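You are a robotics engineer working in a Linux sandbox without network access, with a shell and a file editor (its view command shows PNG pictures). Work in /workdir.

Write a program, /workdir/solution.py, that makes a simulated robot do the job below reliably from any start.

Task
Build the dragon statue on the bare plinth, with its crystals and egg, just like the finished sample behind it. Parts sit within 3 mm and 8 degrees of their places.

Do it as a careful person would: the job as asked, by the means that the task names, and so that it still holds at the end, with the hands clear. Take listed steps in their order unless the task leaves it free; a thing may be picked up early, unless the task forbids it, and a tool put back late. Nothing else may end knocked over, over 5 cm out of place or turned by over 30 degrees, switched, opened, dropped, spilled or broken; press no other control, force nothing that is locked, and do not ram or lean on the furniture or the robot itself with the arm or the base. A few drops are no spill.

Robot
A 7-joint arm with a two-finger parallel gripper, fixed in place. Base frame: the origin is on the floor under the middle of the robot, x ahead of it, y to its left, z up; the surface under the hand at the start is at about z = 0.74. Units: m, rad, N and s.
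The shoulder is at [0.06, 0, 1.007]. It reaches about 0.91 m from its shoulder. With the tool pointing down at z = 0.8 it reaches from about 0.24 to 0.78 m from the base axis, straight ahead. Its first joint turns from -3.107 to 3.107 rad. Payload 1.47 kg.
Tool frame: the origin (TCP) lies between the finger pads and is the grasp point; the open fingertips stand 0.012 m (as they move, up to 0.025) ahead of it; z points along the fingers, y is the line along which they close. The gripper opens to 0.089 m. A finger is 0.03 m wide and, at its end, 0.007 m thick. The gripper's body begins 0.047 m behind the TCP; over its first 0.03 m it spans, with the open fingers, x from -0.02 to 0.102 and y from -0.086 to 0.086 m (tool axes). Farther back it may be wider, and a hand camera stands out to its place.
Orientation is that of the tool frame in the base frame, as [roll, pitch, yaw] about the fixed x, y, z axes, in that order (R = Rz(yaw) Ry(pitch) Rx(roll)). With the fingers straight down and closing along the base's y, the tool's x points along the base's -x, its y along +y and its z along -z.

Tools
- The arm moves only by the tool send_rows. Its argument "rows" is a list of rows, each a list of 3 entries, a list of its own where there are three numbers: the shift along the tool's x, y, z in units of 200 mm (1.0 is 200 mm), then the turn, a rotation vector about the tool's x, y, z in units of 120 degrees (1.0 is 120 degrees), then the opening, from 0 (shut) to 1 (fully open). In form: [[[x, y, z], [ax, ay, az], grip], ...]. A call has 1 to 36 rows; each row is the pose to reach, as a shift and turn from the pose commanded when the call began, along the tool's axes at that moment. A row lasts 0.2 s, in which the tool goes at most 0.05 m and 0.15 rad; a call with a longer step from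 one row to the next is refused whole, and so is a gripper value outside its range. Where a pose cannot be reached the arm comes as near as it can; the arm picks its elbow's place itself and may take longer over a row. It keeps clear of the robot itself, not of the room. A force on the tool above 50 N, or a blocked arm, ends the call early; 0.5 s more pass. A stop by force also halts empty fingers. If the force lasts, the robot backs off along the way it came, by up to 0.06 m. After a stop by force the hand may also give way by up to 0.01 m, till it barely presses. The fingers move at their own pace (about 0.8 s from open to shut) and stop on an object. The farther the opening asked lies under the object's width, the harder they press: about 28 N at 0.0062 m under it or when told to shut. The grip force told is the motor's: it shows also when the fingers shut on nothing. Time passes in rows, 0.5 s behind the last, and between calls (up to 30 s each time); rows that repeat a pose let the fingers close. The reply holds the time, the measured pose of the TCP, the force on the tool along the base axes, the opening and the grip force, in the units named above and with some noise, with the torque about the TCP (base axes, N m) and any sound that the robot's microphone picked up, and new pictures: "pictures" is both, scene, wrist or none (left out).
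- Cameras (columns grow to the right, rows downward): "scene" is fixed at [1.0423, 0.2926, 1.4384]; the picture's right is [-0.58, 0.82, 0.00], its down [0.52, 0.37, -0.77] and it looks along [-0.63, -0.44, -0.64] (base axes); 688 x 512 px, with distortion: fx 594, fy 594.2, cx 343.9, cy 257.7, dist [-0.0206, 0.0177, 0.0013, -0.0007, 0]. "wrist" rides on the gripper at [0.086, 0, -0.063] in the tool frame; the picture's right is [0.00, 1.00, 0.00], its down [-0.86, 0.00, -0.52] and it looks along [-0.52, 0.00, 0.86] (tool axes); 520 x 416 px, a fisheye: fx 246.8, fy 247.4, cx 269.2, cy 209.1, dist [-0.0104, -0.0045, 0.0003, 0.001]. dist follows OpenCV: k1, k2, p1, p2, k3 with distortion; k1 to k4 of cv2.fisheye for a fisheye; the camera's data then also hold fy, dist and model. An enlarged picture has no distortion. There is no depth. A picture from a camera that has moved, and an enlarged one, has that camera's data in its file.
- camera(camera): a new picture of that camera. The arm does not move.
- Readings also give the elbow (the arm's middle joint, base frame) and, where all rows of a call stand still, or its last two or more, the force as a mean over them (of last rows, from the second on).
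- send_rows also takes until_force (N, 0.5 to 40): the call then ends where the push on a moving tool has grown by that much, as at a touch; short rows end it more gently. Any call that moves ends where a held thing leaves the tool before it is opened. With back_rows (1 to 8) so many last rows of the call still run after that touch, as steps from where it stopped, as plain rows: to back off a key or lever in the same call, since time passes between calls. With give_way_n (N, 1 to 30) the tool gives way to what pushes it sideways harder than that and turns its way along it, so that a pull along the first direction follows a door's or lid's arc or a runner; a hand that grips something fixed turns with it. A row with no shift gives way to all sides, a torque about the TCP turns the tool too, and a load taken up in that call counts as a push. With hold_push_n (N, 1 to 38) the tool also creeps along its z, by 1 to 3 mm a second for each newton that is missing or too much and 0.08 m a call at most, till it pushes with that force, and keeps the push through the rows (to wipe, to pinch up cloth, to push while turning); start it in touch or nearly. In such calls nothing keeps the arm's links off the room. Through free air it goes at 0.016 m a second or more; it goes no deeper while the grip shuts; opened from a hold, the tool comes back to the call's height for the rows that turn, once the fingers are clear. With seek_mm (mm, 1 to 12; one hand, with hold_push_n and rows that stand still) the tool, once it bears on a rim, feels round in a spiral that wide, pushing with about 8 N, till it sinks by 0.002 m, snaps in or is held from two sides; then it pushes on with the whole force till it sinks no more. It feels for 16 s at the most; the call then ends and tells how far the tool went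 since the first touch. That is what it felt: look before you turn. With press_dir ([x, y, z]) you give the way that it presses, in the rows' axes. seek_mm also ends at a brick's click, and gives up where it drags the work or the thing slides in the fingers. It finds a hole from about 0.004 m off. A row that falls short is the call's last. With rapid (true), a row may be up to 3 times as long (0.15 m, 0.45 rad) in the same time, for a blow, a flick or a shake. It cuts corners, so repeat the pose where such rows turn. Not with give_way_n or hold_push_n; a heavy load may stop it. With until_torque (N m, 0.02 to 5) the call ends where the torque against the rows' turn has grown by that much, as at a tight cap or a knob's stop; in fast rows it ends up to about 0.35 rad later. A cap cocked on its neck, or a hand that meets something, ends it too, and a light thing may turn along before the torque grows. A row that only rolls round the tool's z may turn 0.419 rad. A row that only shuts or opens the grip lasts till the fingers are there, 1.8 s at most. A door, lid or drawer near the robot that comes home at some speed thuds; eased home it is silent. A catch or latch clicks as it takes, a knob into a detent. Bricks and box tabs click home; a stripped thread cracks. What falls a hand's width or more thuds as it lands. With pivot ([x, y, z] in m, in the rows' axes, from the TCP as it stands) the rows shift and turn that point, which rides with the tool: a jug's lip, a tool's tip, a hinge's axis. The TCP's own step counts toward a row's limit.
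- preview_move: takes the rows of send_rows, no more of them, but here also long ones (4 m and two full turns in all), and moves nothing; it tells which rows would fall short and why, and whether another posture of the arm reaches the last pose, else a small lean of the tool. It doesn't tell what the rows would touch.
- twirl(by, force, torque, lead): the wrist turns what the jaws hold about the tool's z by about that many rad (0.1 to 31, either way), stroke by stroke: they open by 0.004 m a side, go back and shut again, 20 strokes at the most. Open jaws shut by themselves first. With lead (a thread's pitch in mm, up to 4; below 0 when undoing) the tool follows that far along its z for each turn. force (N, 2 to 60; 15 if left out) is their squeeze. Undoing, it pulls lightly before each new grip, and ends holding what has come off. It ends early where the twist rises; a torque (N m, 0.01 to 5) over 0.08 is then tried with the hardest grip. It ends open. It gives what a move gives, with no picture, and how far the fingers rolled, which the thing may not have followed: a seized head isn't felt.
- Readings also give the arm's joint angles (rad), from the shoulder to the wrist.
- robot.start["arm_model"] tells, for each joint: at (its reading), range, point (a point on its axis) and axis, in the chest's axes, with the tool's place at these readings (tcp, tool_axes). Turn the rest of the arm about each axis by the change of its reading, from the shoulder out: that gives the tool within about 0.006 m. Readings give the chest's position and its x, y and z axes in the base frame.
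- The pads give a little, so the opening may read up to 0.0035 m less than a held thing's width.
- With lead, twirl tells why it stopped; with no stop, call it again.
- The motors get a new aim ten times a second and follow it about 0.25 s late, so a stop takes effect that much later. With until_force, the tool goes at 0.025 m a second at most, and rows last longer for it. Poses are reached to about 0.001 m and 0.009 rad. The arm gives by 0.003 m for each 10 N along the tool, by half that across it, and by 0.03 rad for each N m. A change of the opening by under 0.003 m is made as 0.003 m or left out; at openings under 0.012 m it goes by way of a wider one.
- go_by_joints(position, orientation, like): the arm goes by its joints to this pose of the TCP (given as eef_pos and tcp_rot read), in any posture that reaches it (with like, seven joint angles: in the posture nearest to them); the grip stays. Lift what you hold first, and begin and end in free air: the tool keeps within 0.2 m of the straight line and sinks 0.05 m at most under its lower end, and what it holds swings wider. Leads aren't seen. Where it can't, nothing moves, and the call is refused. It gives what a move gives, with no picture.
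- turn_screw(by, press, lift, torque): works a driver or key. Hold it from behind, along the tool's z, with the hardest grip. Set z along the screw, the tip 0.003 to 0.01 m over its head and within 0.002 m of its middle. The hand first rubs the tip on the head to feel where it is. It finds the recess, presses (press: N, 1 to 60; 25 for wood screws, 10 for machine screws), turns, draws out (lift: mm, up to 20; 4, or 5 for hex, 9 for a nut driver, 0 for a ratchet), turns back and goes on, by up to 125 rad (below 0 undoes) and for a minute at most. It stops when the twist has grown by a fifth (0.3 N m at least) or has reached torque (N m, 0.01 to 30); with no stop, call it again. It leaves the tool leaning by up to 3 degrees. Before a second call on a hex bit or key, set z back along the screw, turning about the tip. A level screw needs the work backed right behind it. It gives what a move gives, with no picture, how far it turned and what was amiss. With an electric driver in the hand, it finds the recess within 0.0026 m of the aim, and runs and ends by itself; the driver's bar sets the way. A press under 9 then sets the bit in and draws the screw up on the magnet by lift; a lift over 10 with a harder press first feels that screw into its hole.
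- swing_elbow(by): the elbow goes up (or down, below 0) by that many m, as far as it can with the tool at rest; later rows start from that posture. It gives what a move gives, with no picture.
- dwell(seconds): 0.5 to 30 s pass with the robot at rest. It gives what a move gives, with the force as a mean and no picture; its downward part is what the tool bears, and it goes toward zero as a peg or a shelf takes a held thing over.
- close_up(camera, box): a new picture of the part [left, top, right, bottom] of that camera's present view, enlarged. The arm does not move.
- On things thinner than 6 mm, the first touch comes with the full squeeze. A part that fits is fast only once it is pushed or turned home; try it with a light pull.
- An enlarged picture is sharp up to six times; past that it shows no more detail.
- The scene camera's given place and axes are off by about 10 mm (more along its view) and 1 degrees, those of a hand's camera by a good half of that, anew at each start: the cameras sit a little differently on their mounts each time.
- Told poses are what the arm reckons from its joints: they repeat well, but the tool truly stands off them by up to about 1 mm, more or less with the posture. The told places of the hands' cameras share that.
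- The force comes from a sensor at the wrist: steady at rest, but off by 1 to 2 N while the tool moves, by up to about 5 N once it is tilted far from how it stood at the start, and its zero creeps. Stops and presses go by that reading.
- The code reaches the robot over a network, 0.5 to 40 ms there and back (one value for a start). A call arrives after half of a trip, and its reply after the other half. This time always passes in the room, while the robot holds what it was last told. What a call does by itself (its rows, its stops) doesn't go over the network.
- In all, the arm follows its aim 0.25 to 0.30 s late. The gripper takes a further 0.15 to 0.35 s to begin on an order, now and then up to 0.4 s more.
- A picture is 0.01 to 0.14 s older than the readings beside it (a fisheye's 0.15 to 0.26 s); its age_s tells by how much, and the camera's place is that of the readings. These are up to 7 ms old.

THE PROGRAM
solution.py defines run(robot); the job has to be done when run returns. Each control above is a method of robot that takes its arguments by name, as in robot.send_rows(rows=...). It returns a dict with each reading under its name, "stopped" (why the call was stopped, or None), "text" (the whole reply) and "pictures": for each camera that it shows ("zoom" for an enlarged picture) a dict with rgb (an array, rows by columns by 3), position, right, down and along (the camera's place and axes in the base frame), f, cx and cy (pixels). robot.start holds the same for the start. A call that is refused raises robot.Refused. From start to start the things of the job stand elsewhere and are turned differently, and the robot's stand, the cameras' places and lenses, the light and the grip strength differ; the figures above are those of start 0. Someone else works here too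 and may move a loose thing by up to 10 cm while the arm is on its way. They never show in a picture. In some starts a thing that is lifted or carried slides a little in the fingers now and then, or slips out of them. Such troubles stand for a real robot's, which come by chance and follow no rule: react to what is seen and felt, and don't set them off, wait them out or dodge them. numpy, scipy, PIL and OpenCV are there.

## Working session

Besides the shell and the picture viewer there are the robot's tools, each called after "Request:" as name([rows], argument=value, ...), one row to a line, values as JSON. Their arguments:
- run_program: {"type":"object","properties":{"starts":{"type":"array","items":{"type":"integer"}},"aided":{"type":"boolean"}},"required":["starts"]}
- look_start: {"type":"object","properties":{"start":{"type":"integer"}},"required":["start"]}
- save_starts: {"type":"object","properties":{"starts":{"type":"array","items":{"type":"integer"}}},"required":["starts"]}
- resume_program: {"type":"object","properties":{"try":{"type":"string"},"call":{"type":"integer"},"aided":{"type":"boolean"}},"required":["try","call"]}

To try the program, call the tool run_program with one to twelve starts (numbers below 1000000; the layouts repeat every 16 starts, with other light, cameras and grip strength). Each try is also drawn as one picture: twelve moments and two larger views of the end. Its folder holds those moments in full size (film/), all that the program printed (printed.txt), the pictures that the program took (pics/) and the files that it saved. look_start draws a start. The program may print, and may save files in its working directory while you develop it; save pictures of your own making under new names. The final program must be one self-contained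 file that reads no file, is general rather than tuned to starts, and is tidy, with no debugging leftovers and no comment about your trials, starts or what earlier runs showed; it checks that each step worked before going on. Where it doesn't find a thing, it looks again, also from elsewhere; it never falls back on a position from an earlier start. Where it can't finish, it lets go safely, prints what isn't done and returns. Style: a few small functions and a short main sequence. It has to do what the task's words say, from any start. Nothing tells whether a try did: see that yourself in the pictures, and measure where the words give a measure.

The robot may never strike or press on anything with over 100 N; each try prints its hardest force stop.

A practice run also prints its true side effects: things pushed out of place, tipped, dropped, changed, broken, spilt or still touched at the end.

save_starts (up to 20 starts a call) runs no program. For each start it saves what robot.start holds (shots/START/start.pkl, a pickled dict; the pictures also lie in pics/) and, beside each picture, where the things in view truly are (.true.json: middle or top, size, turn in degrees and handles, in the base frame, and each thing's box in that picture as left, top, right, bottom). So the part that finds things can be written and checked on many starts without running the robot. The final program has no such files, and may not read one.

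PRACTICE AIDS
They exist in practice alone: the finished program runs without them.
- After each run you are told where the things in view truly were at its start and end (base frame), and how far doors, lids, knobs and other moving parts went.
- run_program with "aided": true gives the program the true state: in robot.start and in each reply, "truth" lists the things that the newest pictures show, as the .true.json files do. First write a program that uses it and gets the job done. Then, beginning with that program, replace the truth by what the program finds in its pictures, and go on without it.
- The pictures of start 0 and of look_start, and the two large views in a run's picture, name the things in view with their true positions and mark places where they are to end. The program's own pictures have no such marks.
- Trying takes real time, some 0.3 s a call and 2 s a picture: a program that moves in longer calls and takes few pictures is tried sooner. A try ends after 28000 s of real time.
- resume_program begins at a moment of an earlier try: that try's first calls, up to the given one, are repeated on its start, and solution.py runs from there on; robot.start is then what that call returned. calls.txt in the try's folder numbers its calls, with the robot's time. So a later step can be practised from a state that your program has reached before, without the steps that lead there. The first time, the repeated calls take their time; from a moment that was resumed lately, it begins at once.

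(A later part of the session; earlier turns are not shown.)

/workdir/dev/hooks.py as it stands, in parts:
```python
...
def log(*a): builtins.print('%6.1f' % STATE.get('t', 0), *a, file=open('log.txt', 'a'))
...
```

```bash
cd /workdir && sed -n '1,/==== right wing/p' runs/020_start48/log.txt | cut -c1-170 | grep -v "match_pl\|calibrate" | awk '/ sink /{printf "%s ", $3; next} {print}' | head -90
```

```text
  84.7 survey tail:1.7 egg:2.0 short crystal:1.4 tall crystal:1.2 body:2.4 neck:1.9 right wing:1.8 left wing:1.5 head:1.8 clutter 5777 (12.8s)
 128.9 ==== tail call 81
 150.8 locate tail 0.88 [ 549.8 -309.   773.2] yaw 90 tilt 0.1 | err [-0.7  0.4 -0.3] true yaw -90.0 tilt 0 age 0 p30 (0.8s)
 150.8 plan goal cost 0.0 rise 0 lean 5 roll 1.3 width 20.0 risk 0.0 () | pick lean 5 roll 1.1 of 58 (0.1s)
 168.5 pick True opening 19.9 of 20.0 (0.1s)
 172.9 see_in_hand moved [-0.   0.4  0. ] [ 1.8  0.4 -0.5] share 0.91 open 19.9 [ 649.  -205.2  833.1] yaw 89 tilt 1.9 | err [-1.   0.8 -0.8] true yaw -89.0 tilt 3 age 0 
 172.9 plan goal cost 0.0 rise 0 lean 5 roll 1.3 width 19.9 risk 0.0 [] (0.0s)
-0.4  190.6 plug_in True (0.0s)
 207.7 locate tail 0.92 [ 649.4 -205.2  783.4] yaw 91 tilt 0.3 | err [-1.   1.1 -0. ] true yaw -89.0 tilt 0 age 0 p34 (0.7s)
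 207.7   seated True [-0.2 -0.2  0.2] [ 0.3 -0.   1. ] call 127
 207.7 ==== egg call 127
 228.6 locate egg 0.81 [529.4 156.  773.4] yaw 90 tilt 0.3 | err [-0.6  1.   0. ] true yaw -90.0 tilt 0 age 0 p37 (0.4s)
 228.6 plan goal cost 0.0 rise 0 lean 0 roll -1.8 width 24.6 risk 0.0 () | pick lean 0 roll -1.2 of 116 (0.0s)
 245.4 pick True opening 25.5 of 24.6 (0.1s)
 251.6 see_in_hand moved [-0.5 -0.3 -0. ] [0.3 0.6 0. ] share 0.81 open 25.5 [ 593.4 -127.6  833.4] yaw 90 tilt 0.6 | err [-0.6  1.6  0. ] true yaw -90.0 tilt 0 age 0 p38
 251.6 plan goal cost 0.0 rise 0 lean 1 roll -1.8 width 25.5 risk 0.0 [] (0.0s)
0.1  272.2 plug_in True (0.0s)
 290.8 locate egg 0.89 [ 593.6 -127.1  783.6] yaw 90 tilt 1.6 | err [-0.7  1.   0.2] true yaw -90.0 tilt 0 age 0 p41 (0.3s)
 290.8   seated True [-0.3 -0.2  0.4] [-1.6  0.5 -0.1] call 177
 290.8 ==== short crystal call 177
 308.1 locate short crystal 0.95 [629.3 150.6 774.3] yaw 88 tilt 0.9 | err [-0.5  0.7  0.2] true yaw -90.0 tilt 0 age 0 p44 (0.3s)
 308.1 plan goal cost 0.0 rise 0 lean 0 roll -0.1 width 19.2 risk 0.0 () | pick lean 0 roll 0.3 of 116 (0.0s)
 321.5 pick True opening 18.5 of 19.2 (0.0s)
 327.0 see_in_hand moved [-0.2 -0.6 -0.4] [-0.5  0.5 -0.3] share 0.00 open 18.5 [602.1 -60.8 832.8] yaw 90 tilt 0.7 | err [-1.   0.3 -0.3] true yaw -90.0 tilt 2 age 0 p45
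 327.0 plan goal cost 0.0 rise 0 lean 1 roll -0.1 width 18.5 risk 0.0 [] (0.0s)
0.4  348.9 plug_in True (0.1s)
 372.9 locate short crystal 0.93 [601.  -60.2 784.1] yaw 91 tilt 0.3 | err [-1.   1.8 -0. ] true yaw -90.0 tilt 0 age 0 p48 (0.4s)
 372.9   seated True [0.6 0.7 0.8] [0.2 0.3 1. ] call 228
 372.9 ==== tall crystal call 228
 388.3 locate tall crystal 0.94 [ 529.3 -428.8  774.2] yaw 91 tilt 0.5 | err [-0.7  1.   0.2] true yaw -90.0 tilt 0 age 0 p51 (0.3s)
 388.3 plan goal cost 0.0 rise 0 lean 0 roll -0.1 width 19.1 risk 0.0 () | pick lean 0 roll -0.7 of 116 (0.0s)
 403.5 pick True opening 18.5 of 19.1 (0.0s)
 410.3 see_in_hand moved [ 0.1 -0.3 -0.2] [ 0.1  0.3 -0.1] share 0.31 open 18.5 [677.2 -60.5 832.7] yaw 90 tilt 0.2 | err [-0.8  0.6 -0.3] true yaw -90.0 tilt 0 age 0 p52
 410.3 plan goal cost 0.0 rise 0 lean 0 roll -0.1 width 18.5 risk 0.0 [] (0.0s)
-0.1  429.5 plug_in True (0.0s)
 450.3 locate tall crystal 0.91 [677.7 -60.9 784. ] yaw 91 tilt 0.9 | err [-0.7  1.3  0. ] true yaw -90.0 tilt 0 age 0 p55 (0.3s)
 450.3   seated True [ 0.3 -0.   0.8] [-0.8  0.4  0.8] call 272
 450.3 ==== body call 272
 466.1 locate body 0.91 [534.   60.7 774. ] yaw 90 tilt 0.2 | err [-1.   0.7  0.4] true yaw -90.0 tilt 0 age 0 p58 (1.4s)
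 466.1 plan goal cost 0.0 rise 0 lean 0 roll 1.4 width 49.1 risk 0.0 () | pick lean 0 roll 1.7 of 58 (0.0s)
 480.1 pick True opening 48.4 of 49.1 (0.0s)
 485.6 see_in_hand moved [ 1.   0.7 -1.8] [ 0.5 -0.1  0.4] share 0.94 open 48.4 [ 648.1 -137.8  831.1] yaw 90 tilt 0.5 | err [-0.7  1.2 -1.5] true yaw -90.0 tilt 0 age 0 
 485.6 plan goal cost 0.0 rise 0 lean 1 roll 1.4 width 48.4 risk 0.0 [] (0.0s)
-0.6  503.4 plug_in True (0.0s)
 523.4 locate body 0.92 [ 649.9 -139.2  783.5] yaw 90 tilt 0.2 | err [-0.2  1.  -0.1] true yaw -90.0 tilt 0 age 0 p62 (1.4s)
 523.4   seated True [-0.2 -0.5  0.2] [-0.1  0.1 -0.2] call 316
 523.4 ==== neck call 316
 539.4 locate neck 0.92 [ 629.9 -409.   773.8] yaw 179 tilt 0.2 | err [-0.9  1.1 -0.1] true yaw 0.0 tilt 0 age 0 p65 (0.7s)
 539.4 plan goal cost 0.0 rise 0 lean 0 roll -1.8 width 21.6 risk 0.0 () | pick lean 0 roll 2.5 of 58 (0.0s)
 551.5 pick True opening 22.1 of 21.6 (0.0s)
 567.4 see_in_hand moved [-0.8  0.9  0.3] [ 3.6  1.6 -0.7] share 0.55 open 22.1 [ 648.4 -118.2  907. ] yaw 89 tilt 3.9 | err [-0.4  0.  -1.1] true yaw -90.0 tilt 3 age 0 
 567.4 plan goal cost 0.0 rise 0 lean 4 roll -1.8 width 22.1 risk 0.0 [] (0.0s)
13.1 13.0 0.2  608.8 plug_in True (0.1s)
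 626.9 locate neck 0.71 [ 661.7 -112.4  858.6] yaw 180 tilt 5.2 | err [7.6 6.3 0.4] true yaw -90.0 tilt 0 age 0 p69 (0.9s)
 659.0 follow_plinth moved [-0.1  0.2  0.4] -0.0 (1.3s)
 659.0 plan goal cost 0.0 rise 0 lean 0 roll 1.4 width 21.6 risk 0.0 () | pick lean 5 roll -0.2 of 58 (0.0s)
 673.6 pick True opening 26.9 of 21.6 (0.0s)
 681.0 see_in_hand moved [21.   1.8 -6.6] [  2.3 -46.8  -1.3] share 0.60 open 25.5 [647.4 -97.  900.8] yaw 87 tilt 46.7 | err [-2.  -1.3 -8.8] true yaw 179.0 tilt 9 age 0
 681.0 plan goal cost 0.0 rise 0 lean 47 roll 1.4 width 25.5 risk 0.0 [] (0.0s)
 690.8 see_in_hand moved [26.8 -1.9 -1.6] [ -1.9 -46.5   0.2] share 0.41 open 25.5 [651.2 -91.3 906. ] yaw 91 tilt 46.4 | err [ -0.5   5.5 -11.6] true yaw -173.0 tilt 43 
 690.8 plan NONE [] (5.4s)
 711.6 set_down True (0.0s)
 767.2 identify neck 0.54 [506.4 -24.3 764.5] yaw -7 tilt 90.9 | err [-2.4 12.6 -2. ] true yaw -90.0 tilt 84 age 0 p90 (6.3s)
 796.1 identify neck 0.50 [ 655.6 -177.1  850.3] yaw 177 tilt 50.6 | err [ 148.7 -108.7   93.7] true yaw -90.0 tilt 84 age 0 p96 (7.1s)
 909.8 identify neck 0.79 [507.7 -73.  769.2] yaw 75 tilt 83.7 | err [-1.2  0.3 -0.5] true yaw -90.0 tilt 84 age 0 p114 (5.8s)
 947.7 follow_plinth moved [-0.1  0.1 -0.1] 0.0 (1.4s)
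 947.7 plan stand cost 0.1 rise 0 lean 30 roll -2.2 width 21.9 risk 2.1 () | pick lean 54 roll 1.5 of 17302 (0.3s)
 966.0 pick True opening 22.1 of 21.9 (0.0s)
 971.0 see_in_hand moved [14.4  0.3 -1.3] [ -0.2 -29.1   0.7] share 0.59 open 22.1 [ 507.9  -73.9 1107.4] yaw 89 tilt 54.5 | err [-0.2 -1.6 -6.2] true yaw -106.0 tilt 83 
 971.0 plan stand cost 0.1 rise 0 lean 1 roll -2.2 width 22.1 risk 2.1 ['stand'] (0.0s)
 984.9 see_in_hand moved [-1.3 -0.4 -1.7] [-0.3 -0.6  0.2] share 0.63 open 22.1 [ 629.2 -407.9  821.5] yaw -90 tilt 0.6 | err [-0.8 -2.4 -6.4] true yaw 89.0 tilt 29 age 0
 984.9 plan stand cost 0.1 rise 0 lean 1 roll -2.2 width 22.1 risk 2.1 ['stand'] (0.0s)
3.2 1008.1 plug_in True (0.0s)
1028.0 locate neck 0.40 [ 628.4 -416.8  763.8] yaw -180 tilt 8.8 | err [-3.7 12.1 -3.9] true yaw 22.0 tilt 86 age 0 p126 (0.6s)
1079.6 identify neck 0.54 [ 632.6 -451.   766.1] yaw 93 tilt 38.8 | err [ 0.2 -9.6 -7.4] true yaw 22.0 tilt 86 age 0 p138 (6.1s)
1177.2 identify neck 0.72 [ 631.3 -408.4  786. ] yaw -158 tilt 85.0 | err [-0.4  1.3 -1. ] true yaw 22.0 tilt 86 age 0 p156 (6.0s)
1214.5 follow_plinth moved [0.  0.1 0.3] -0.0 (1.4s)
1214.5 plan board cost 8.3 rise 14 lean 15 roll -0.7 width 23.4 risk 3.2 () | pick lean 0 roll -2.3 of 18214 (8.6s)
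1237.6 pick True opening 23.5 of 23.4 (0.0s)
1245.2 see_in_hand moved [1.  0.1 2.5] [-0.5 -0.2  1.6] share 0.79 open 23.5 [ 562.9 -369.2  818.8] yaw -164 tilt 84.3 | err [-1.3  0.4 -2.1] true yaw 41.0 tilt 85 age 0 
1249.7 set_down True (0.0s)
1269.7 locate neck 0.84 [ 565.7 -368.9  768.8] yaw 150 tilt 82.9 | err [-0.6  0.8 -0.6] true yaw 1.0 tilt 84 age 0 p167 (0.7s)
1300.0 follow_plinth moved [-0.  -0.  -0.1] -0.0 (1.3s)
1300.0 plan stand cost 0.2 rise 0 lean 47 roll -0.7 width 21.6 risk 2.3 () | pick lean 36 roll 2.5 of 17506 (0.2s)
1319.0 pick True opening 20.7 of 21.6 (0.0s)
1324.2 see_in_hand moved [-1.3  0.6 -0. ] [ 1.7  1.8 -0. ] share 0.80 open 20.7 [ 565.4 -369.5 1113. ] yaw 141 tilt 84.4 | err [-0.9  0.8  0.1] true yaw 3.0 tilt 84 age 0
1324.2 plan stand cost 1.2 rise 2 lean 49 roll -0.7 width 20.7 risk 2.3 ['stand'] (0.0s)
1326.1 see_in_hand moved [-0.1 -0.1 -0.1] [-0.1  0.   0.3] share 0.84 open 20.7 [ 565.5 -369.3 1113. ] yaw 143 tilt 84.5 | err [-0.7  0.9  0.1] true yaw 3.0 tilt 84 age 0
1326.1 plan goal cost 3.0 rise 6 lean 49 roll -1.9 width 20.7 risk 2.3 ['stand', 'stand'] (0.0s)
1328.1 see_in_hand moved [ 0.  0. -0.] [-0.1  0.   0.4] share 0.84 open 20.7 [ 565.6 -369.3 1113. ] yaw 146 tilt 84.5 | err [-0.7  1.   0. ] true yaw 3.0 tilt 84 age 0 p1
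```

```bash
cd /workdir && head -5 runs/020_start48/calls.txt | cut -c1-300; ls runs/020_start48 | grep -v pkl; sed -n '1135,1175p' runs/020_start48/calls.txt | cut -c1-220
```

```text
1 6.6 s send_rows
2 7.6 s dwell
3 7.7 s camera
4 9.4 s send_rows
5 10.4 s dwell
calls.txt
film
film.png
log.txt
pics
printed.txt
solution.py
1135 1848.6 s dwell
1136 1850.0 s send_rows
1137 1851.0 s dwell
1138 1851.8 s send_rows
1139 1853.2 s send_rows
1140 1855.6 s send_rows
1141 1856.6 s dwell
1142 1856.6 s camera
1143 1858.7 s send_rows
1144 1859.7 s dwell
1145 1860.5 s send_rows
1146 1861.5 s dwell
1147 1863.0 s send_rows
1148 1863.8 s send_rows
1149 1864.8 s dwell
1150 1865.6 s send_rows
1151 1867.2 s send_rows
1152 1868.2 s dwell
1153 1869.4 s send_rows
1154 1870.2 s send_rows
1155 1871.2 s dwell
1156 1872.0 s send_rows
1157 1873.0 s dwell
1158 1874.6 s send_rows
1159 1875.4 s send_rows
1160 1876.4 s dwell
1161 1877.2 s send_rows
1162 1878.8 s send_rows
1163 1879.8 s dwell
1164 1880.6 s send_rows
1165 1881.6 s dwell
1166 1882.4 s send_rows
1167 1884.1 s send_rows
1168 1884.8 s send_rows
1169 1885.9 s dwell
1170 1886.7 s send_rows
1171 1888.2 s send_rows
1172 1888.9 s send_rows
1173 1890.0 s dwell
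1174 1890.8 s send_rows
1175 1892.5 s send_rows
```

```bash
cd /workdir && awk '$1>1326 && $1<1820' runs/020_start48/log.txt | cut -c1-170 | grep -v "match_pl\|calibrate" | awk '/ sink /{printf "%s ", $3; next} {print}' | head -60; awk '$1>2796' runs/020_start48/log.txt | grep "====\|seated\|INSPECT" | cut -c1-150
```

```text
1326.1 see_in_hand moved [-0.1 -0.1 -0.1] [-0.1  0.   0.3] share 0.84 open 20.7 [ 565.5 -369.3 1113. ] yaw 143 tilt 84.5 | err [-0.7  0.9  0.1] true yaw 3.0 tilt 84 age 0
1326.1 plan goal cost 3.0 rise 6 lean 49 roll -1.9 width 20.7 risk 2.3 ['stand', 'stand'] (0.0s)
1328.1 see_in_hand moved [ 0.  0. -0.] [-0.1  0.   0.4] share 0.84 open 20.7 [ 565.6 -369.3 1113. ] yaw 146 tilt 84.5 | err [-0.7  1.   0. ] true yaw 3.0 tilt 84 age 0 p1
1328.1 plan goal cost 3.0 rise 6 lean 49 roll -1.9 width 20.7 risk 2.3 ['stand', 'stand', 'goal'] (0.0s)
1330.1 see_in_hand moved [-0.  -0.1 -0. ] [0.  0.  0.4] share 0.81 open 20.7 [ 565.6 -369.2 1113. ] yaw 148 tilt 84.5 | err [-0.7  1.   0.1] true yaw 3.0 tilt 84 age 0 p1
1330.1 plan board cost 7.5 rise 25 lean 27 roll -2.8 width 20.7 risk 2.3 ['stand', 'stand', 'goal', 'goal'] (5.3s)
1354.3 see_in_hand moved [ 0.7 -0.3 -0.6] [-0.1 -0.7  0.8] share 0.85 open 20.7 [597.1 146.7 829. ] yaw 176 tilt 75.3 | err [-0.9  0.4  0. ] true yaw 7.0 tilt 75 age 0 p1
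1358.7 set_down True (0.0s)
1378.3 locate neck 0.82 [597.5 147.6 781.8] yaw -176 tilt 77.9 | err [ 0.3  0.9 -0. ] true yaw 0.0 tilt 77 age 0 p182 (0.7s)
1408.6 follow_plinth moved [ 0.  -0.  -0.2] 0.0 (1.4s)
1408.6 plan stand cost 0.2 rise 0 lean 24 roll 2.6 width 21.9 risk 1.8 () | pick lean 54 roll 0.4 of 19752 (0.4s)
1426.2 pick True opening 22.1 of 21.9 (0.0s)
1431.0 see_in_hand moved [18.3 -1.9 -1.9] [ -2.  -14.1  -0.9] share 0.72 open 22.1 [ 595.5  149.  1095.8] yaw 176 tilt 63.6 | err [  0.2   0.8 -14.6] true yaw 5.0 tilt 77
1431.0 plan stand cost 0.1 rise 0 lean 10 roll -2.1 width 22.1 risk 1.8 ['stand'] (0.0s)
1435.6 see_in_hand moved [-0.2  0.   0.3] [ 0.4 -1.  -0.3] share 0.78 open 22.1 [ 595.6  149.  1108.3] yaw 175 tilt 62.7 | err [  0.4   0.9 -13.8] true yaw 5.0 tilt 77 ag
1435.6 plan goal cost 0.0 rise 0 lean 9 roll 1.4 width 22.1 risk 1.8 ['stand', 'stand'] (0.0s)
1442.2 see_in_hand moved [ 0.   1.2 -0.4] [ 0.4 -0.6  2.1] share 0.47 open 22.1 [ 648.5 -117.9  907.8] yaw 92 tilt 0.8 | err [-0.4 11.6 -7.1] true yaw -88.0 tilt 15 age 0
1442.2 plan goal cost 0.0 rise 0 lean 8 roll 1.4 width 22.1 risk 1.8 ['stand', 'stand'] (0.0s)
24.6 24.5 20.5 21.7 20.8 14.5 12.2 14.4 13.0 14.2 12.7 1583.4 plug_in False (0.4s)
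1585.8 see_in_hand moved [15.  -0.5 -6. ] [ -3.2 -50.1  -0.2] share 0.57 open 21.6 [ 649.5 -102.6  901.7] yaw 91 tilt 50.2 | err [ -0.5   9.2 -13.7] true yaw -89.0 tilt 5
1585.8 plan goal cost 0.0 rise 0 lean 42 roll 1.5 width 21.6 risk 1.8 ['stand', 'stand', 'goal'] (0.0s)
1596.0 see_in_hand moved [35.6 -4.2  4.9] [ -4.2 -50.4  -2.3] share 0.57 open 21.6 [654.1 -81.7 912.9] yaw 89 tilt 50.6 | err [  1.5  16.1 -15.5] true yaw 75.0 tilt 105 a
1596.0 plan NONE ['stand', 'stand', 'goal'] (6.3s)
1619.3 set_down True (0.0s)
1673.2 identify neck 0.82 [515.2 -61.5 769.2] yaw 177 tilt 83.9 | err [-0.1  1.5 -0.5] true yaw 0.0 tilt 84 age 0 p206 (6.0s)
1709.3 follow_plinth moved [-0.  -1.2  0.2] -0.0 (1.4s)
1709.3 plan stand cost 0.2 rise 0 lean 30 roll 2.5 width 21.9 risk 2.1 () | pick lean 54 roll -0.1 of 17218 (0.3s)
1712.8 pick False opening 34.4 of 21.9 (0.0s)
1733.3 locate neck 0.82 [514.8 -61.2 769.5] yaw 138 tilt 84.2 | err [-0.5  1.7 -0.3] true yaw 0.0 tilt 84 age 0 p216 (0.7s)
1765.9 follow_plinth moved [ 0.   0.1 -0.1] -0.0 (1.3s)
1765.9 plan stand cost 0.1 rise 0 lean 30 roll -2.3 width 21.4 risk 2.5 () | pick lean 54 roll -0.2 of 17252 (0.3s)
1768.8 pick False opening 33.9 of 21.4 (0.0s)
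1787.1 locate neck 0.71 [514.6 -61.6 770. ] yaw 152 tilt 84.5 | err [-0.7  1.5  0. ] true yaw 0.0 tilt 84 age 0 p226 (0.7s)
1819.8 follow_plinth moved [-0.1 -0.1 -0.1] 0.0 (1.3s)
1819.8   seated False [ 56.8 134.9 -87.6] [-66.8  63.   69.8] call 1121
1819.8 ==== right wing call 1121
3254.9   seated True [ 0.  -0.5  1.4] [-2.7 -4.  -0.4] call 2106
3284.1 INSPECT ['neck', 'right wing', 'head']
3284.1 ==== neck call 2130
4178.1   seated False [-290.8   19.9  -83.9] [  0.5   0.2 -89.8] call 2635
4178.1 ==== right wing call 2635
5114.9 INSPECT ['short crystal', 'neck', 'right wing', 'head']
5114.9 ==== short crystal call 3132
5130.3   seated True [-0.4  0.7  0.2] [1.6 0.8 1. ] call 3141
5130.3 ==== neck call 3141
5238.8   seated True [-0.8 -1.2  0.1] [-1.2  0.4  1.1] call 3208
5238.8 ==== right wing call 3208
5448.1 ==== head call 3316
5531.1   seated True [-0.2  0.5 -0. ] [ 0.7  0.2 -0.5] call 3361
5559.3 INSPECT ['short crystal', 'neck', 'right wing']
```

View /workdir/runs/020_start48/film.png

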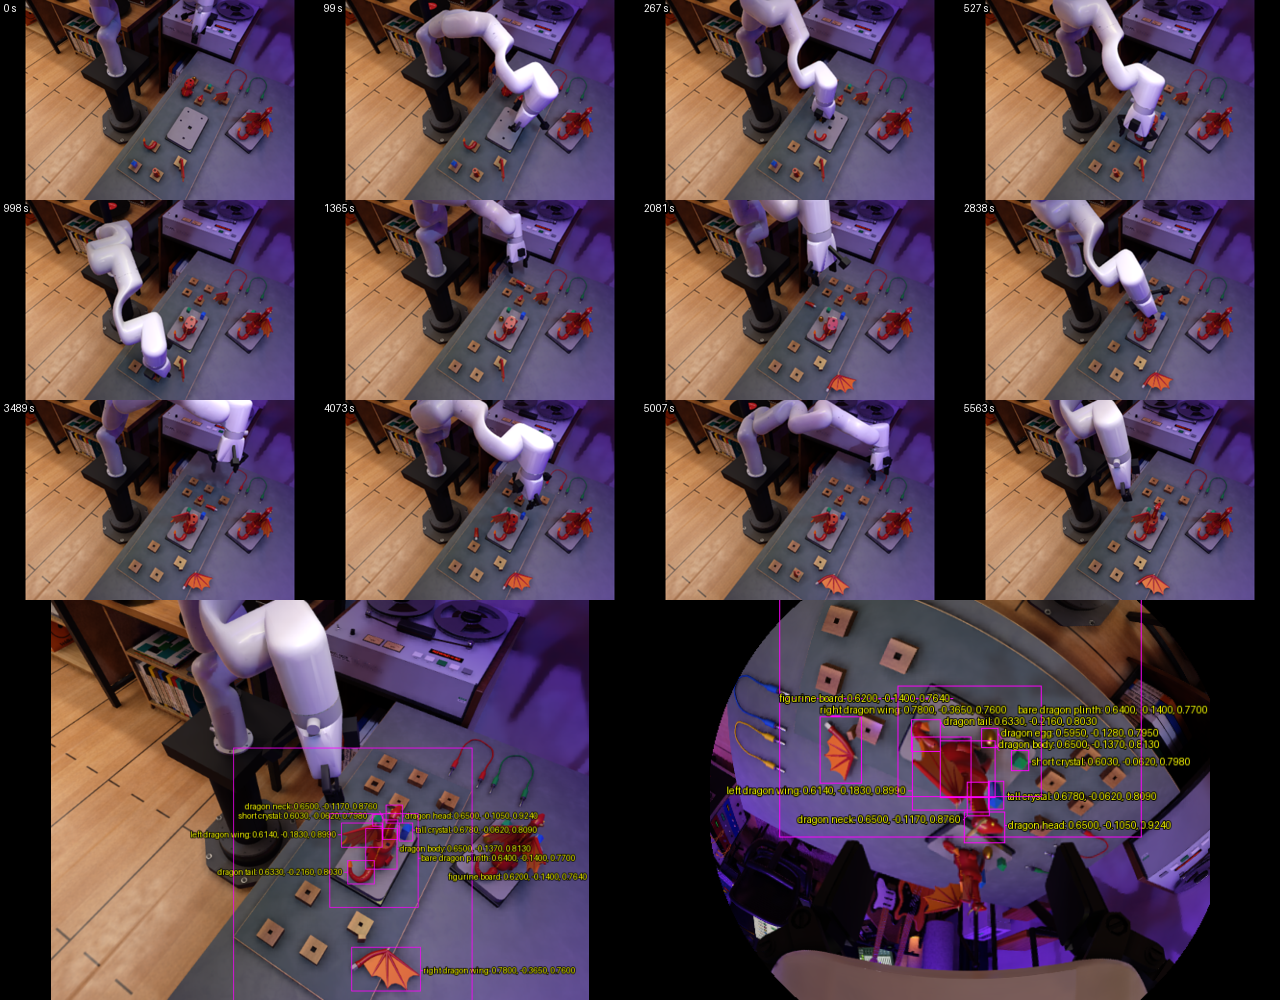

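```bash
cd /workdir && cat dev/mont.py; cat dev/lib.py | head -60; cat dev/vis.py | head -60
```

```text
import cv2,numpy as np,pickle,glob,sys
out=sys.argv[1]; cols=int(sys.argv[2]); W=int(sys.argv[3])
ims=[]
for f in sys.argv[4:]:
    im=pickle.load(open(f,'rb'))['rgb'] if f.endswith('.pkl') else cv2.imread(f)[:,:,::-1]
    im=(cv2.imdecode(im,1) if im.ndim<3 else im)[:,:,::-1]
    if not ims: H=int(round(W*im.shape[0]/im.shape[1]))
    s=min(W/im.shape[1],H/im.shape[0]); im=cv2.resize(im,None,fx=s,fy=s,interpolation=cv2.INTER_AREA if s<1 else cv2.INTER_CUBIC)[:H,:W]
    c=np.zeros((H,W,3),np.uint8); c[:im.shape[0],:im.shape[1]]=im
    cv2.putText(c,'/'.join(f.split('/')[-3:]).replace('runs/','').replace('/pics','').rsplit('.',1)[0][-40:],(3,13),0,0.45,(0,255,255),1)
    ims.append(c)
while len(ims)%cols: ims.append(ims[0]*0)
cv2.imwrite(out,np.vstack([np.hstack(ims[r:r+cols]) for r in range(0,len(ims),cols)]))
import pickle,glob,sys,os,time
from types import SimpleNamespace as NS
def src(*names):
    for n in names: exec(compile(open(f'/workdir/src/{n}.py').read(),n,'exec'),globals())
src(*[os.path.basename(f)[:-3] for f in sorted(glob.glob('/workdir/src/*.py'))])
np.set_printoptions(precision=2,suppress=True,linewidth=170)
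def load(f): return pickle.load(open(f,'rb'))
def pic(f,mount=None,gains=None):
    d=load(f); tcp=d['tcp']
    if d['rgb'].ndim<3: d['rgb']=cv2.imdecode(d['rgb'],1)
    if mount is None: mount=d.get('mount')
    if np.shape(tcp)==(3,): T=np.eye(4); T[:3,:3]=d['R']; T[:3,3]=tcp; tcp=T
    p=Picture(d,tcp,d.get('opening',.089),np.eye(4),d.get('gains',1) if gains is None else gains); p.name=f; p.data=d
    if mount is not None: p.mount=mount
    return p
STANDS = {"head": (-20, 180, 90), "tail": (-90, -170, 90), "left wing": (95, 260, 90), "right wing": (50, -170, 90), "egg": (-110, 295, 90),
          "short crystal": (-10, 290, 90), "tall crystal": (-110, -290, 90), "neck": (-10, -270, 180), "body": (-105, 200, 90)}
def stands(plinth):
    B=plinth@upright((0,0,0),-np.pi/2)
    return {n:B@upright(np.array([x,y,-10])*MM,a*DEG) for n,(x,y,a) in STANDS.items()}
SOCK={"tail":("plinth",(-66,-10,0)),"egg":("plinth",(12,46,0)),"short crystal":("plinth",(78,38,0)),"tall crystal":("plinth",(78,-38,0)),"body":("plinth",(0,-10,0)),
      "neck":("body",(21,0,74)),"right wing":("body",(-5,-12,74)),"left wing":("body",(-5,12,74)),"head":("neck",(8,0,50))}
def goals(plinth):
    g={'plinth':plinth}
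    for n,(p,s) in SOCK.items(): g[n]=g[p]@pose(np.array(s)*MM)
    return g
def dataset(name,runs=None):
    """(picture, nominal pose, world) for every modelling view of the part"""
    out=[]; order=list(SOCK)
    for run,(pl,m) in load('/workdir/dev/sets.pkl').items():
        if runs and run[:3] not in runs: continue
        for f in sorted(glob.glob(f'/workdir/runs/{run}/{name.replace(" ","")}*.pkl')):
            w=stands(pl)
            if run.startswith('012'):
                g=goals(pl)
                for n in order[:order.index(name)+('_g' in f)]: w[n]=g[n]
            out.append((pic(f,m),w[name],scene_of(w,pl)))
    return out
def gridview(p,T,a,b,ra,rb,off=0,px=6):
    A,B=np.meshgrid(np.arange(ra[0],ra[1],1/px),np.arange(rb[1],rb[0],-1/px)); a,b=np.array(a,float),np.array(b,float)
    im=np.nan_to_num(p.sample(apply(T,(A[...,None]*a+B[...,None]*b+off*np.cross(a,b))*MM))); im=(255*(im/255)**.7).astype(np.uint8)[...,::-1].copy(); g=im.copy()
    for v in range(-200,200,10):
        x=int(round((v-ra[0])*px)); y=int(round((rb[1]-v)*px))
        cv2.line(g,(x,0),(x,9999),(255,255,0) if v else (255,255,255),1); cv2.line(g,(0,y),(9999,y),(255,255,0) if v else (255,255,255),1)
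    im=cv2.addWeighted(im,.75,g,.25,0)
    for v in range(-200,200,10):
        cv2.putText(im,str(v),(int((v-ra[0])*px)+1,im.shape[0]-3),0,.35,(0,255,255),1); cv2.putText(im,str(v),(1,int((rb[1]-v)*px)-2),0,.35,(0,255,255),1)
    d=apply(inv(T),p.camera[:3,3])*1000; cv2.putText(im,'%s cam %d %d %d'%(p.name.split('/')[-1][:-4],*d),(25,12),0,.4,(255,255,255),1)
    return im
def tile(ims,cols,out):
    H=max(i.shape[0] for i in ims); W=max(i.shape[1] for i in ims)
    ims=[np.pad(i,((0,H-i.shape[0]),(0,W-i.shape[1]),(0,0))) for i in ims]
    while len(ims)%cols: ims.append(ims[0]*0)
    cv2.imwrite(out,np.vstack([np.hstack(ims[r:r+cols]) for r in range(0,len(ims),cols)]))
def pickview(name,tag): return [d for d in dataset(name) if d[0].name.endswith(tag+'.pkl')][0][:2]
X,Y,Z=np.eye(3)

def scene_of(w,pl=None,seated=None):
    blocks={n:block_under(T,STAND_SIZE) for n,T in w.items() if abs(T[2,3]-.774)<.004}
    if pl is not None: blocks['plinth']=block_under(pl,PLINTH_SIZE); blocks['board']=block_under(pl@pose((0,.02,-.028)),BOARD_SIZE)
import sys; sys.path.insert(0,'/workdir/dev')
from base import *
from scipy.optimize import least_squares
def load(f): return pickle.load(open(f,'rb'))
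def fixed(pic, cal):
    """cal: shift (3) and turn (3) in camera axes, focal scale"""
    A = np.array([pic['right'], pic['down'], pic['along']]); q = dict(pic)
    u,_,vt = np.linalg.svd(A); A = u@vt
    q['position'] = pic['position'] + A.T @ cal[:3]
    q['right'], q['down'], q['along'] = Rot.from_rotvec(cal[3:6]).as_matrix().T @ A
    if len(cal) > 6:
        q['f'] = pic['f'] * (1 + cal[6])
        if 'fy' in pic: q['fy'] = pic['fy'] * (1 + cal[6])
    return q
def sample(pic, P):
    u = project(pic, P.reshape(-1, 3)).astype(np.float32).reshape(P.shape[0], -1, 2)
    return cv2.remap(pic['rgb'].astype(np.float32), u[..., 0], u[..., 1], cv2.INTER_LINEAR, borderMode=cv2.BORDER_CONSTANT, borderValue=(np.nan,)*3).reshape(P.shape)
def ortho(pic, o, ex, ey, w, h, res):
    X, Y = np.meshgrid((np.arange(w) - (w-1)/2) * res, (np.arange(h) - (h-1)/2) * res)
    return np.nan_to_num(sample(pic, np.asarray(o) + X[..., None] * np.asarray(ex) + Y[..., None] * np.asarray(ey))).astype(np.uint8)
def rect(cx, cy, sx, sy, z, n=5, frac=0.7):
    t = np.linspace(-frac, frac, n) / 2; P = []; N = []
    for d in ((1, 0), (-1, 0), (0, 1), (0, -1)):
        for k in t:
            P.append([cx + d[0]*sx/2 + abs(d[1])*k*sx, cy + d[1]*sy/2 + abs(d[0])*k*sy, z]); N.append([*d, 0])
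    return np.array(P), np.array(N, float)
def hits(pic, P, N, reach, step=None, lin=False):
    step = step or reach / 15
    s = np.arange(-reach, reach + 1e-9, step); T = np.cross(N, [0, 0, 1.])
    im = sum(sample(pic, P[:, None] + s[None, :, None] * N[:, None] + t * T[:, None]) for t in (-0.0005, 0, 0.0005)) / 3
    if lin: im = (im/255)**2.2*255
    from scipy.ndimage import gaussian_filter1d
    g = np.linalg.norm(gaussian_filter1d(im, max(1, 0.0003/step), axis=1, order=1, mode='nearest'), axis=2)
    ok = np.isfinite(g).all(1); g = np.nan_to_num(g)
    k = np.clip(g.argmax(1), 1, len(s) - 2); i = np.arange(len(P)); a, b, c = g[i, k-1], g[i, k], g[i, k+1]
    d = s[k] + step * 0.5 * (a - c) / np.minimum(a - 2*b + c, -1e-9)
    ok &= (b >= a) & (b >= c) & (b/step*0.001 > 6)
    return project(pic, P + d[:, None] * N), ok, d
def rays(pic, u):
    A = np.array([pic['right'], pic['down'], pic['along']])
    xy = (np.atleast_2d(u) - [pic['cx'], pic['cy']]) / [pic['f'], pic.get('fy', pic['f'])]
    return np.c_[xy, np.ones(len(xy))] @ A
def on_plane(pic, u, z):
    d = rays(pic, u); return pic['position'] + d * ((z - pic['position'][2]) / d[:, 2])[:, None]
```

```bash
cd /workdir && R=runs/020_start48; python3 dev/mont.py /tmp/m.png 4 400 $R/p066.pkl $R/p067.pkl $R/p068.pkl $R/p069.pkl $R/p237.pkl $R/p238.pkl $R/p331.pkl $R/p332.pkl
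```

```text
(no output)
```

View /tmp/m.png

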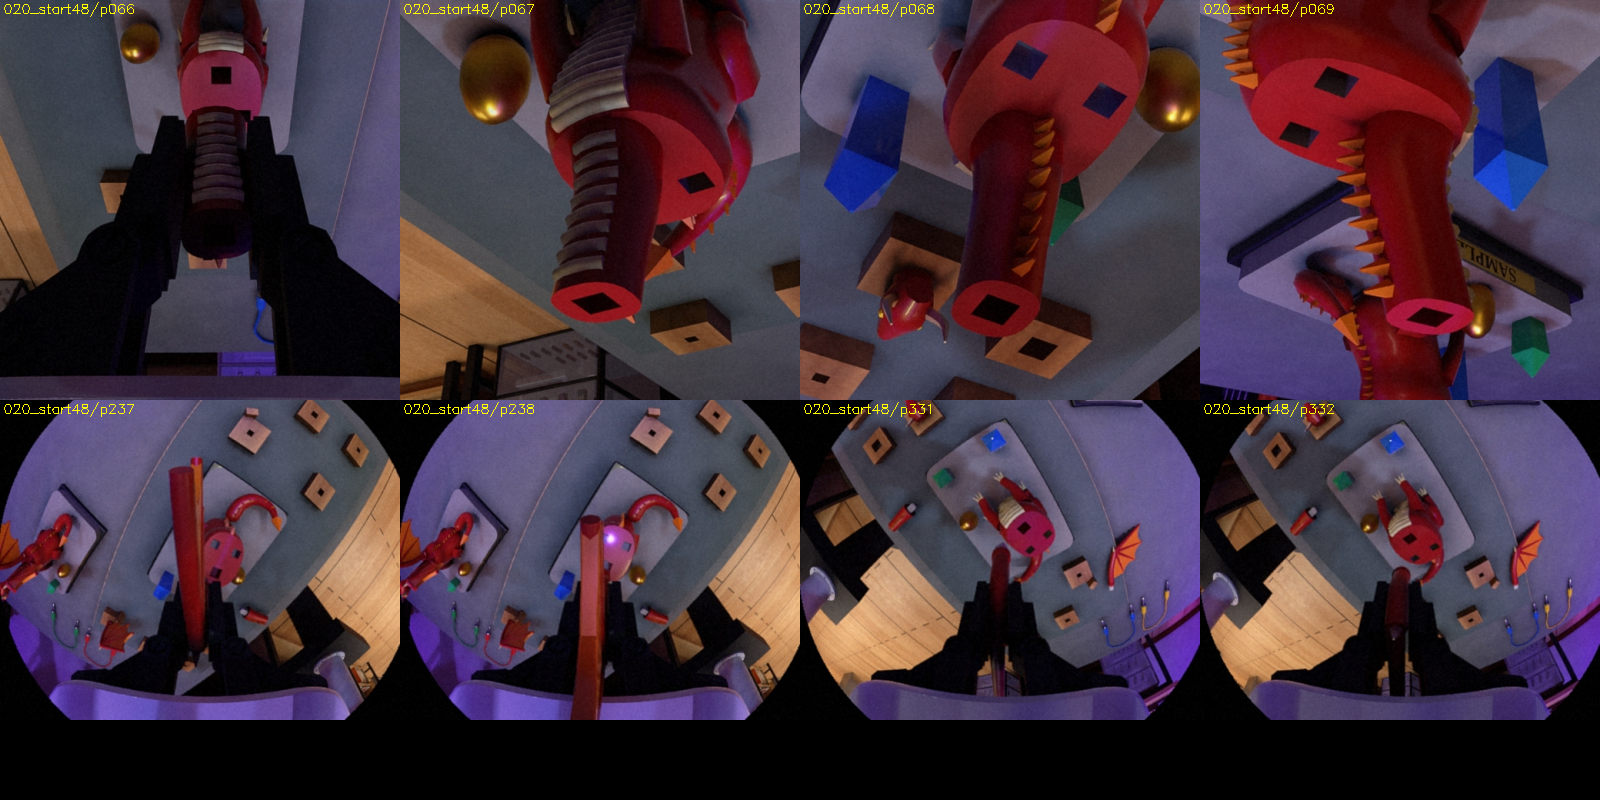

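```bash
cd /workdir && cat > dev/lg.sh <<'EOF'
#!/bin/bash
# lg.sh run from to [n]
awk -v a=$2 -v b=$3 '$1>=a && $1<=b' runs/$1/log.txt | sed 's/ age 0//; s/ ([0-9.]*s)$//' | cut -c1-175 | grep -v "match_pl\|calibrate" | awk '/ sink /{printf "%s ", $3; next} {print}' | head -${4:-60}
EOF
chmod +x dev/lg.sh; for s in 49 50 51 53; do echo "--- $s"; grep "====\|seated\|INSPECT\|LOST" runs/020_start$s/log.txt | awk '/====/{printf "%s %s %s ", $1,$3,$4; next} {print}' | cut -c1-130; done
```

```text
--- 49
135.2 tail call  206.2   seated True [-0.1 -0.9 -0.1] [0.2 0.8 1.8] call 129
206.2 egg call  548.9   seated True [-1.2  1.5  0.3] [-1.3  0.1 -0. ] call 435
548.9 short crystal  641.5   seated True [-0.6  1.8  0.8] [0.3 0.2 1. ] call 496
641.5 tall crystal  734.3   seated True [-1.   1.9  0.7] [-0.1  0.2  0.3] call 560
734.3 body call  851.5   seated True [-1.4  2.6  0.2] [0.5 0.2 0. ] call 644
851.5 neck call  971.8   seated True [-1.9 -0.4  0.2] [-0.8  1.4 -0.3] call 712
971.8 right wing 1486.6   seated False [ 107.5  -41.7 -143.1] [ 20.6 -25.4 -23. ] call 1127
1486.6 left wing 1565.5   seated True [-0.3  0.1  0.6] [-3.4 -3.5 -0.3] call 1171
1565.5 head call 1727.6   seated False [ 118.8    3.8 -153.6] [-16.3   8.6 127.6] call 1273
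1765.2 INSPECT ['short crystal', 'right wing', 'head']
1765.2 short crystal 1783.5   seated True [ 0.3 -0.5  0.5] [-0.5 -0.1  0.4] call 1306
1783.5 right wing 2477.8   seated False [104.4 -69.8 -90.2] [ 83.  -51.1 -57.5] call 1695
2477.8 head call 2494.9   seated False [ 118.2   -2.  -154. ] [-13.9  11.4 126.2] call 1704
2540.4 INSPECT ['short crystal', 'right wing', 'head']
2540.4 short crystal 2558.7   seated True [ 0.2 -0.5  0.2] [-0.3 -0.1  0.2] call 1739
2558.7 right wing 2770.9   seated False [104.5 -70.2 -90.9] [ 87.7 -46.7 -64. ] call 1861
2770.9 head call 2794.9   seated False [ 117.    -3.  -153.6] [ -9.4  18.3 124.2] call 1870
2833.8 INSPECT ['short crystal', 'right wing', 'head']
--- 50
131.2 tail call  204.1   seated True [-0.6 -0.3  0.6] [-0.1 -0.9  0.4] call 125
204.1 egg call  284.8   seated True [ 0.1 -0.4  0.3] [-0.8 -0.5  0.1] call 173
284.8 short crystal  358.2   seated True [-0.2 -0.1  0.8] [-0.   0.5  0.1] call 217
358.2 tall crystal 1330.0   seated False [-18.3 149.7 -20. ] [ -0.5 125.3 128.9] call 833
1330.0 body call 1403.2   seated True [ 0.3 -0.3 -0.4] [-0.  -0.4 -0.3] call 877
1403.2 neck call 1479.1   seated True [-1.7  0.4  0.1] [ 0.7  1.5 -2.2] call 921
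1479.1 right wing 1556.5   seated True [-0.4 -0.2  0.3] [ 3.4 -3.2 -0.2] call 970
1556.5 left wing 1630.3   seated True [0.1 0.4 0.5] [-2.9 -3.5 -0.6] call 1014
1630.3 head call 1709.9   seated True [ 0.2 -0.9 -0.8] [-0.9 -1.  -1.3] call 1061
1740.6 INSPECT ['tall crystal', 'neck']
1740.6 tall crystal 1919.1   seated True [ 0.8  0.1 -0.3] [ 0.2 -0.5  1. ] call 1204
1919.1 neck call 1934.7   seated False [-12.2   1.1  -2.9] [ 48.2  -1.1 169.8] call 1213
1964.3 INSPECT ['short crystal', 'neck']
1964.3 short crystal 1981.3   seated True [ 0.9 -0.6  0. ] [-1.4 -2.2 -0.2] call 1246
1981.3 neck call 1995.0   seated False [-13.1   1.8   0.3] [ 51.7  -2.2 168.4] call 1255
2031.0 INSPECT ['short crystal', 'neck']
--- 51
137.2 tail call  208.8   seated True [-0.2 -0.6  0.5] [ 0.3 -2.   1. ] call 127
208.8 egg call  287.9   seated True [0.3 0.5 0.4] [-0.2  0.1 -0.1] call 175
287.9 short crystal  358.1   seated True [-0.5  0.4  0.9] [ 0.2  0.4 -0.3] call 219
358.1 tall crystal  431.3   seated True [-0.3 -0.1  1. ] [-0.1  0.2  0.4] call 267
431.3 body call  508.3   seated True [ 0.7 -0.   0.2] [-0.3 -0.3 -0.3] call 311
508.3 neck call  591.8   seated True [-0.7  1.5  0.7] [1.  0.5 2. ] call 357
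591.8 right wing  674.4   seated True [-0.5 -0.2  1. ] [ 3.1 -3.7 -0.2] call 410
674.4 left wing  771.2   seated True [-0.6  0.5  1.3] [-3.3 -3.4 -0.1] call 474
771.2 head call 1195.8   seated False [ 125.1   -7.9 -153. ] [-10.3  15.7 114.3] call 724
1235.7 INSPECT ['short crystal', 'head']
1235.7 short crystal 1254.2   seated True [ 0.1 -0.4  1. ] [0.1 0.  0.3] call 759
1254.2 head call 1269.7   seated False [ 124.7   -9.1 -153.3] [-10.1  15.3 113.4] call 768
1306.6 INSPECT ['short crystal', 'head']
1306.6 short crystal 1325.4   seated True [ 0.1 -0.6  0.9] [ 0.  -0.1  0.3] call 801
1325.4 head call 1340.8   seated False [ 125.1   -9.1 -153.3] [-10.6  15.7 114.4] call 810
1378.7 INSPECT ['short crystal', 'head']
--- 53
132.3 tail call  204.6   seated True [-0.7 -1.   0.5] [ 0.3 -1.9  0. ] call 131
204.6 egg call  282.1   seated True [ 0.3 -0.1  0.3] [-1.6 -0.3 -0.3] call 175
282.1 short crystal  357.5   seated True [-0.4  0.5  0.9] [-0.5 -0.3  1. ] call 219
357.5 tall crystal  435.4   seated True [-0.1  0.4  1. ] [-0.3  0.1 -0.8] call 267
435.4 body call  582.1   seated True [-0.4 -0.3  0.3] [-0.2  0.1 -0.5] call 383
582.1 neck call  689.5   seated True [-2.9  0.5  0.8] [ 1.5  2.9 -0.8] call 449
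689.5 right wing  764.5   seated True [ 0.  -0.5  0.5] [ 2.  -3.4 -1.1] call 494
764.5 left wing  837.2   seated True [ 0.  -0.3  0.8] [-3.3 -3.2 -1.3] call 538
837.2 head call  933.0   seated True [1.  0.2 0.1] [ 1.4 -0.4 -1.3] call 602
 960.6 INSPECT []
```

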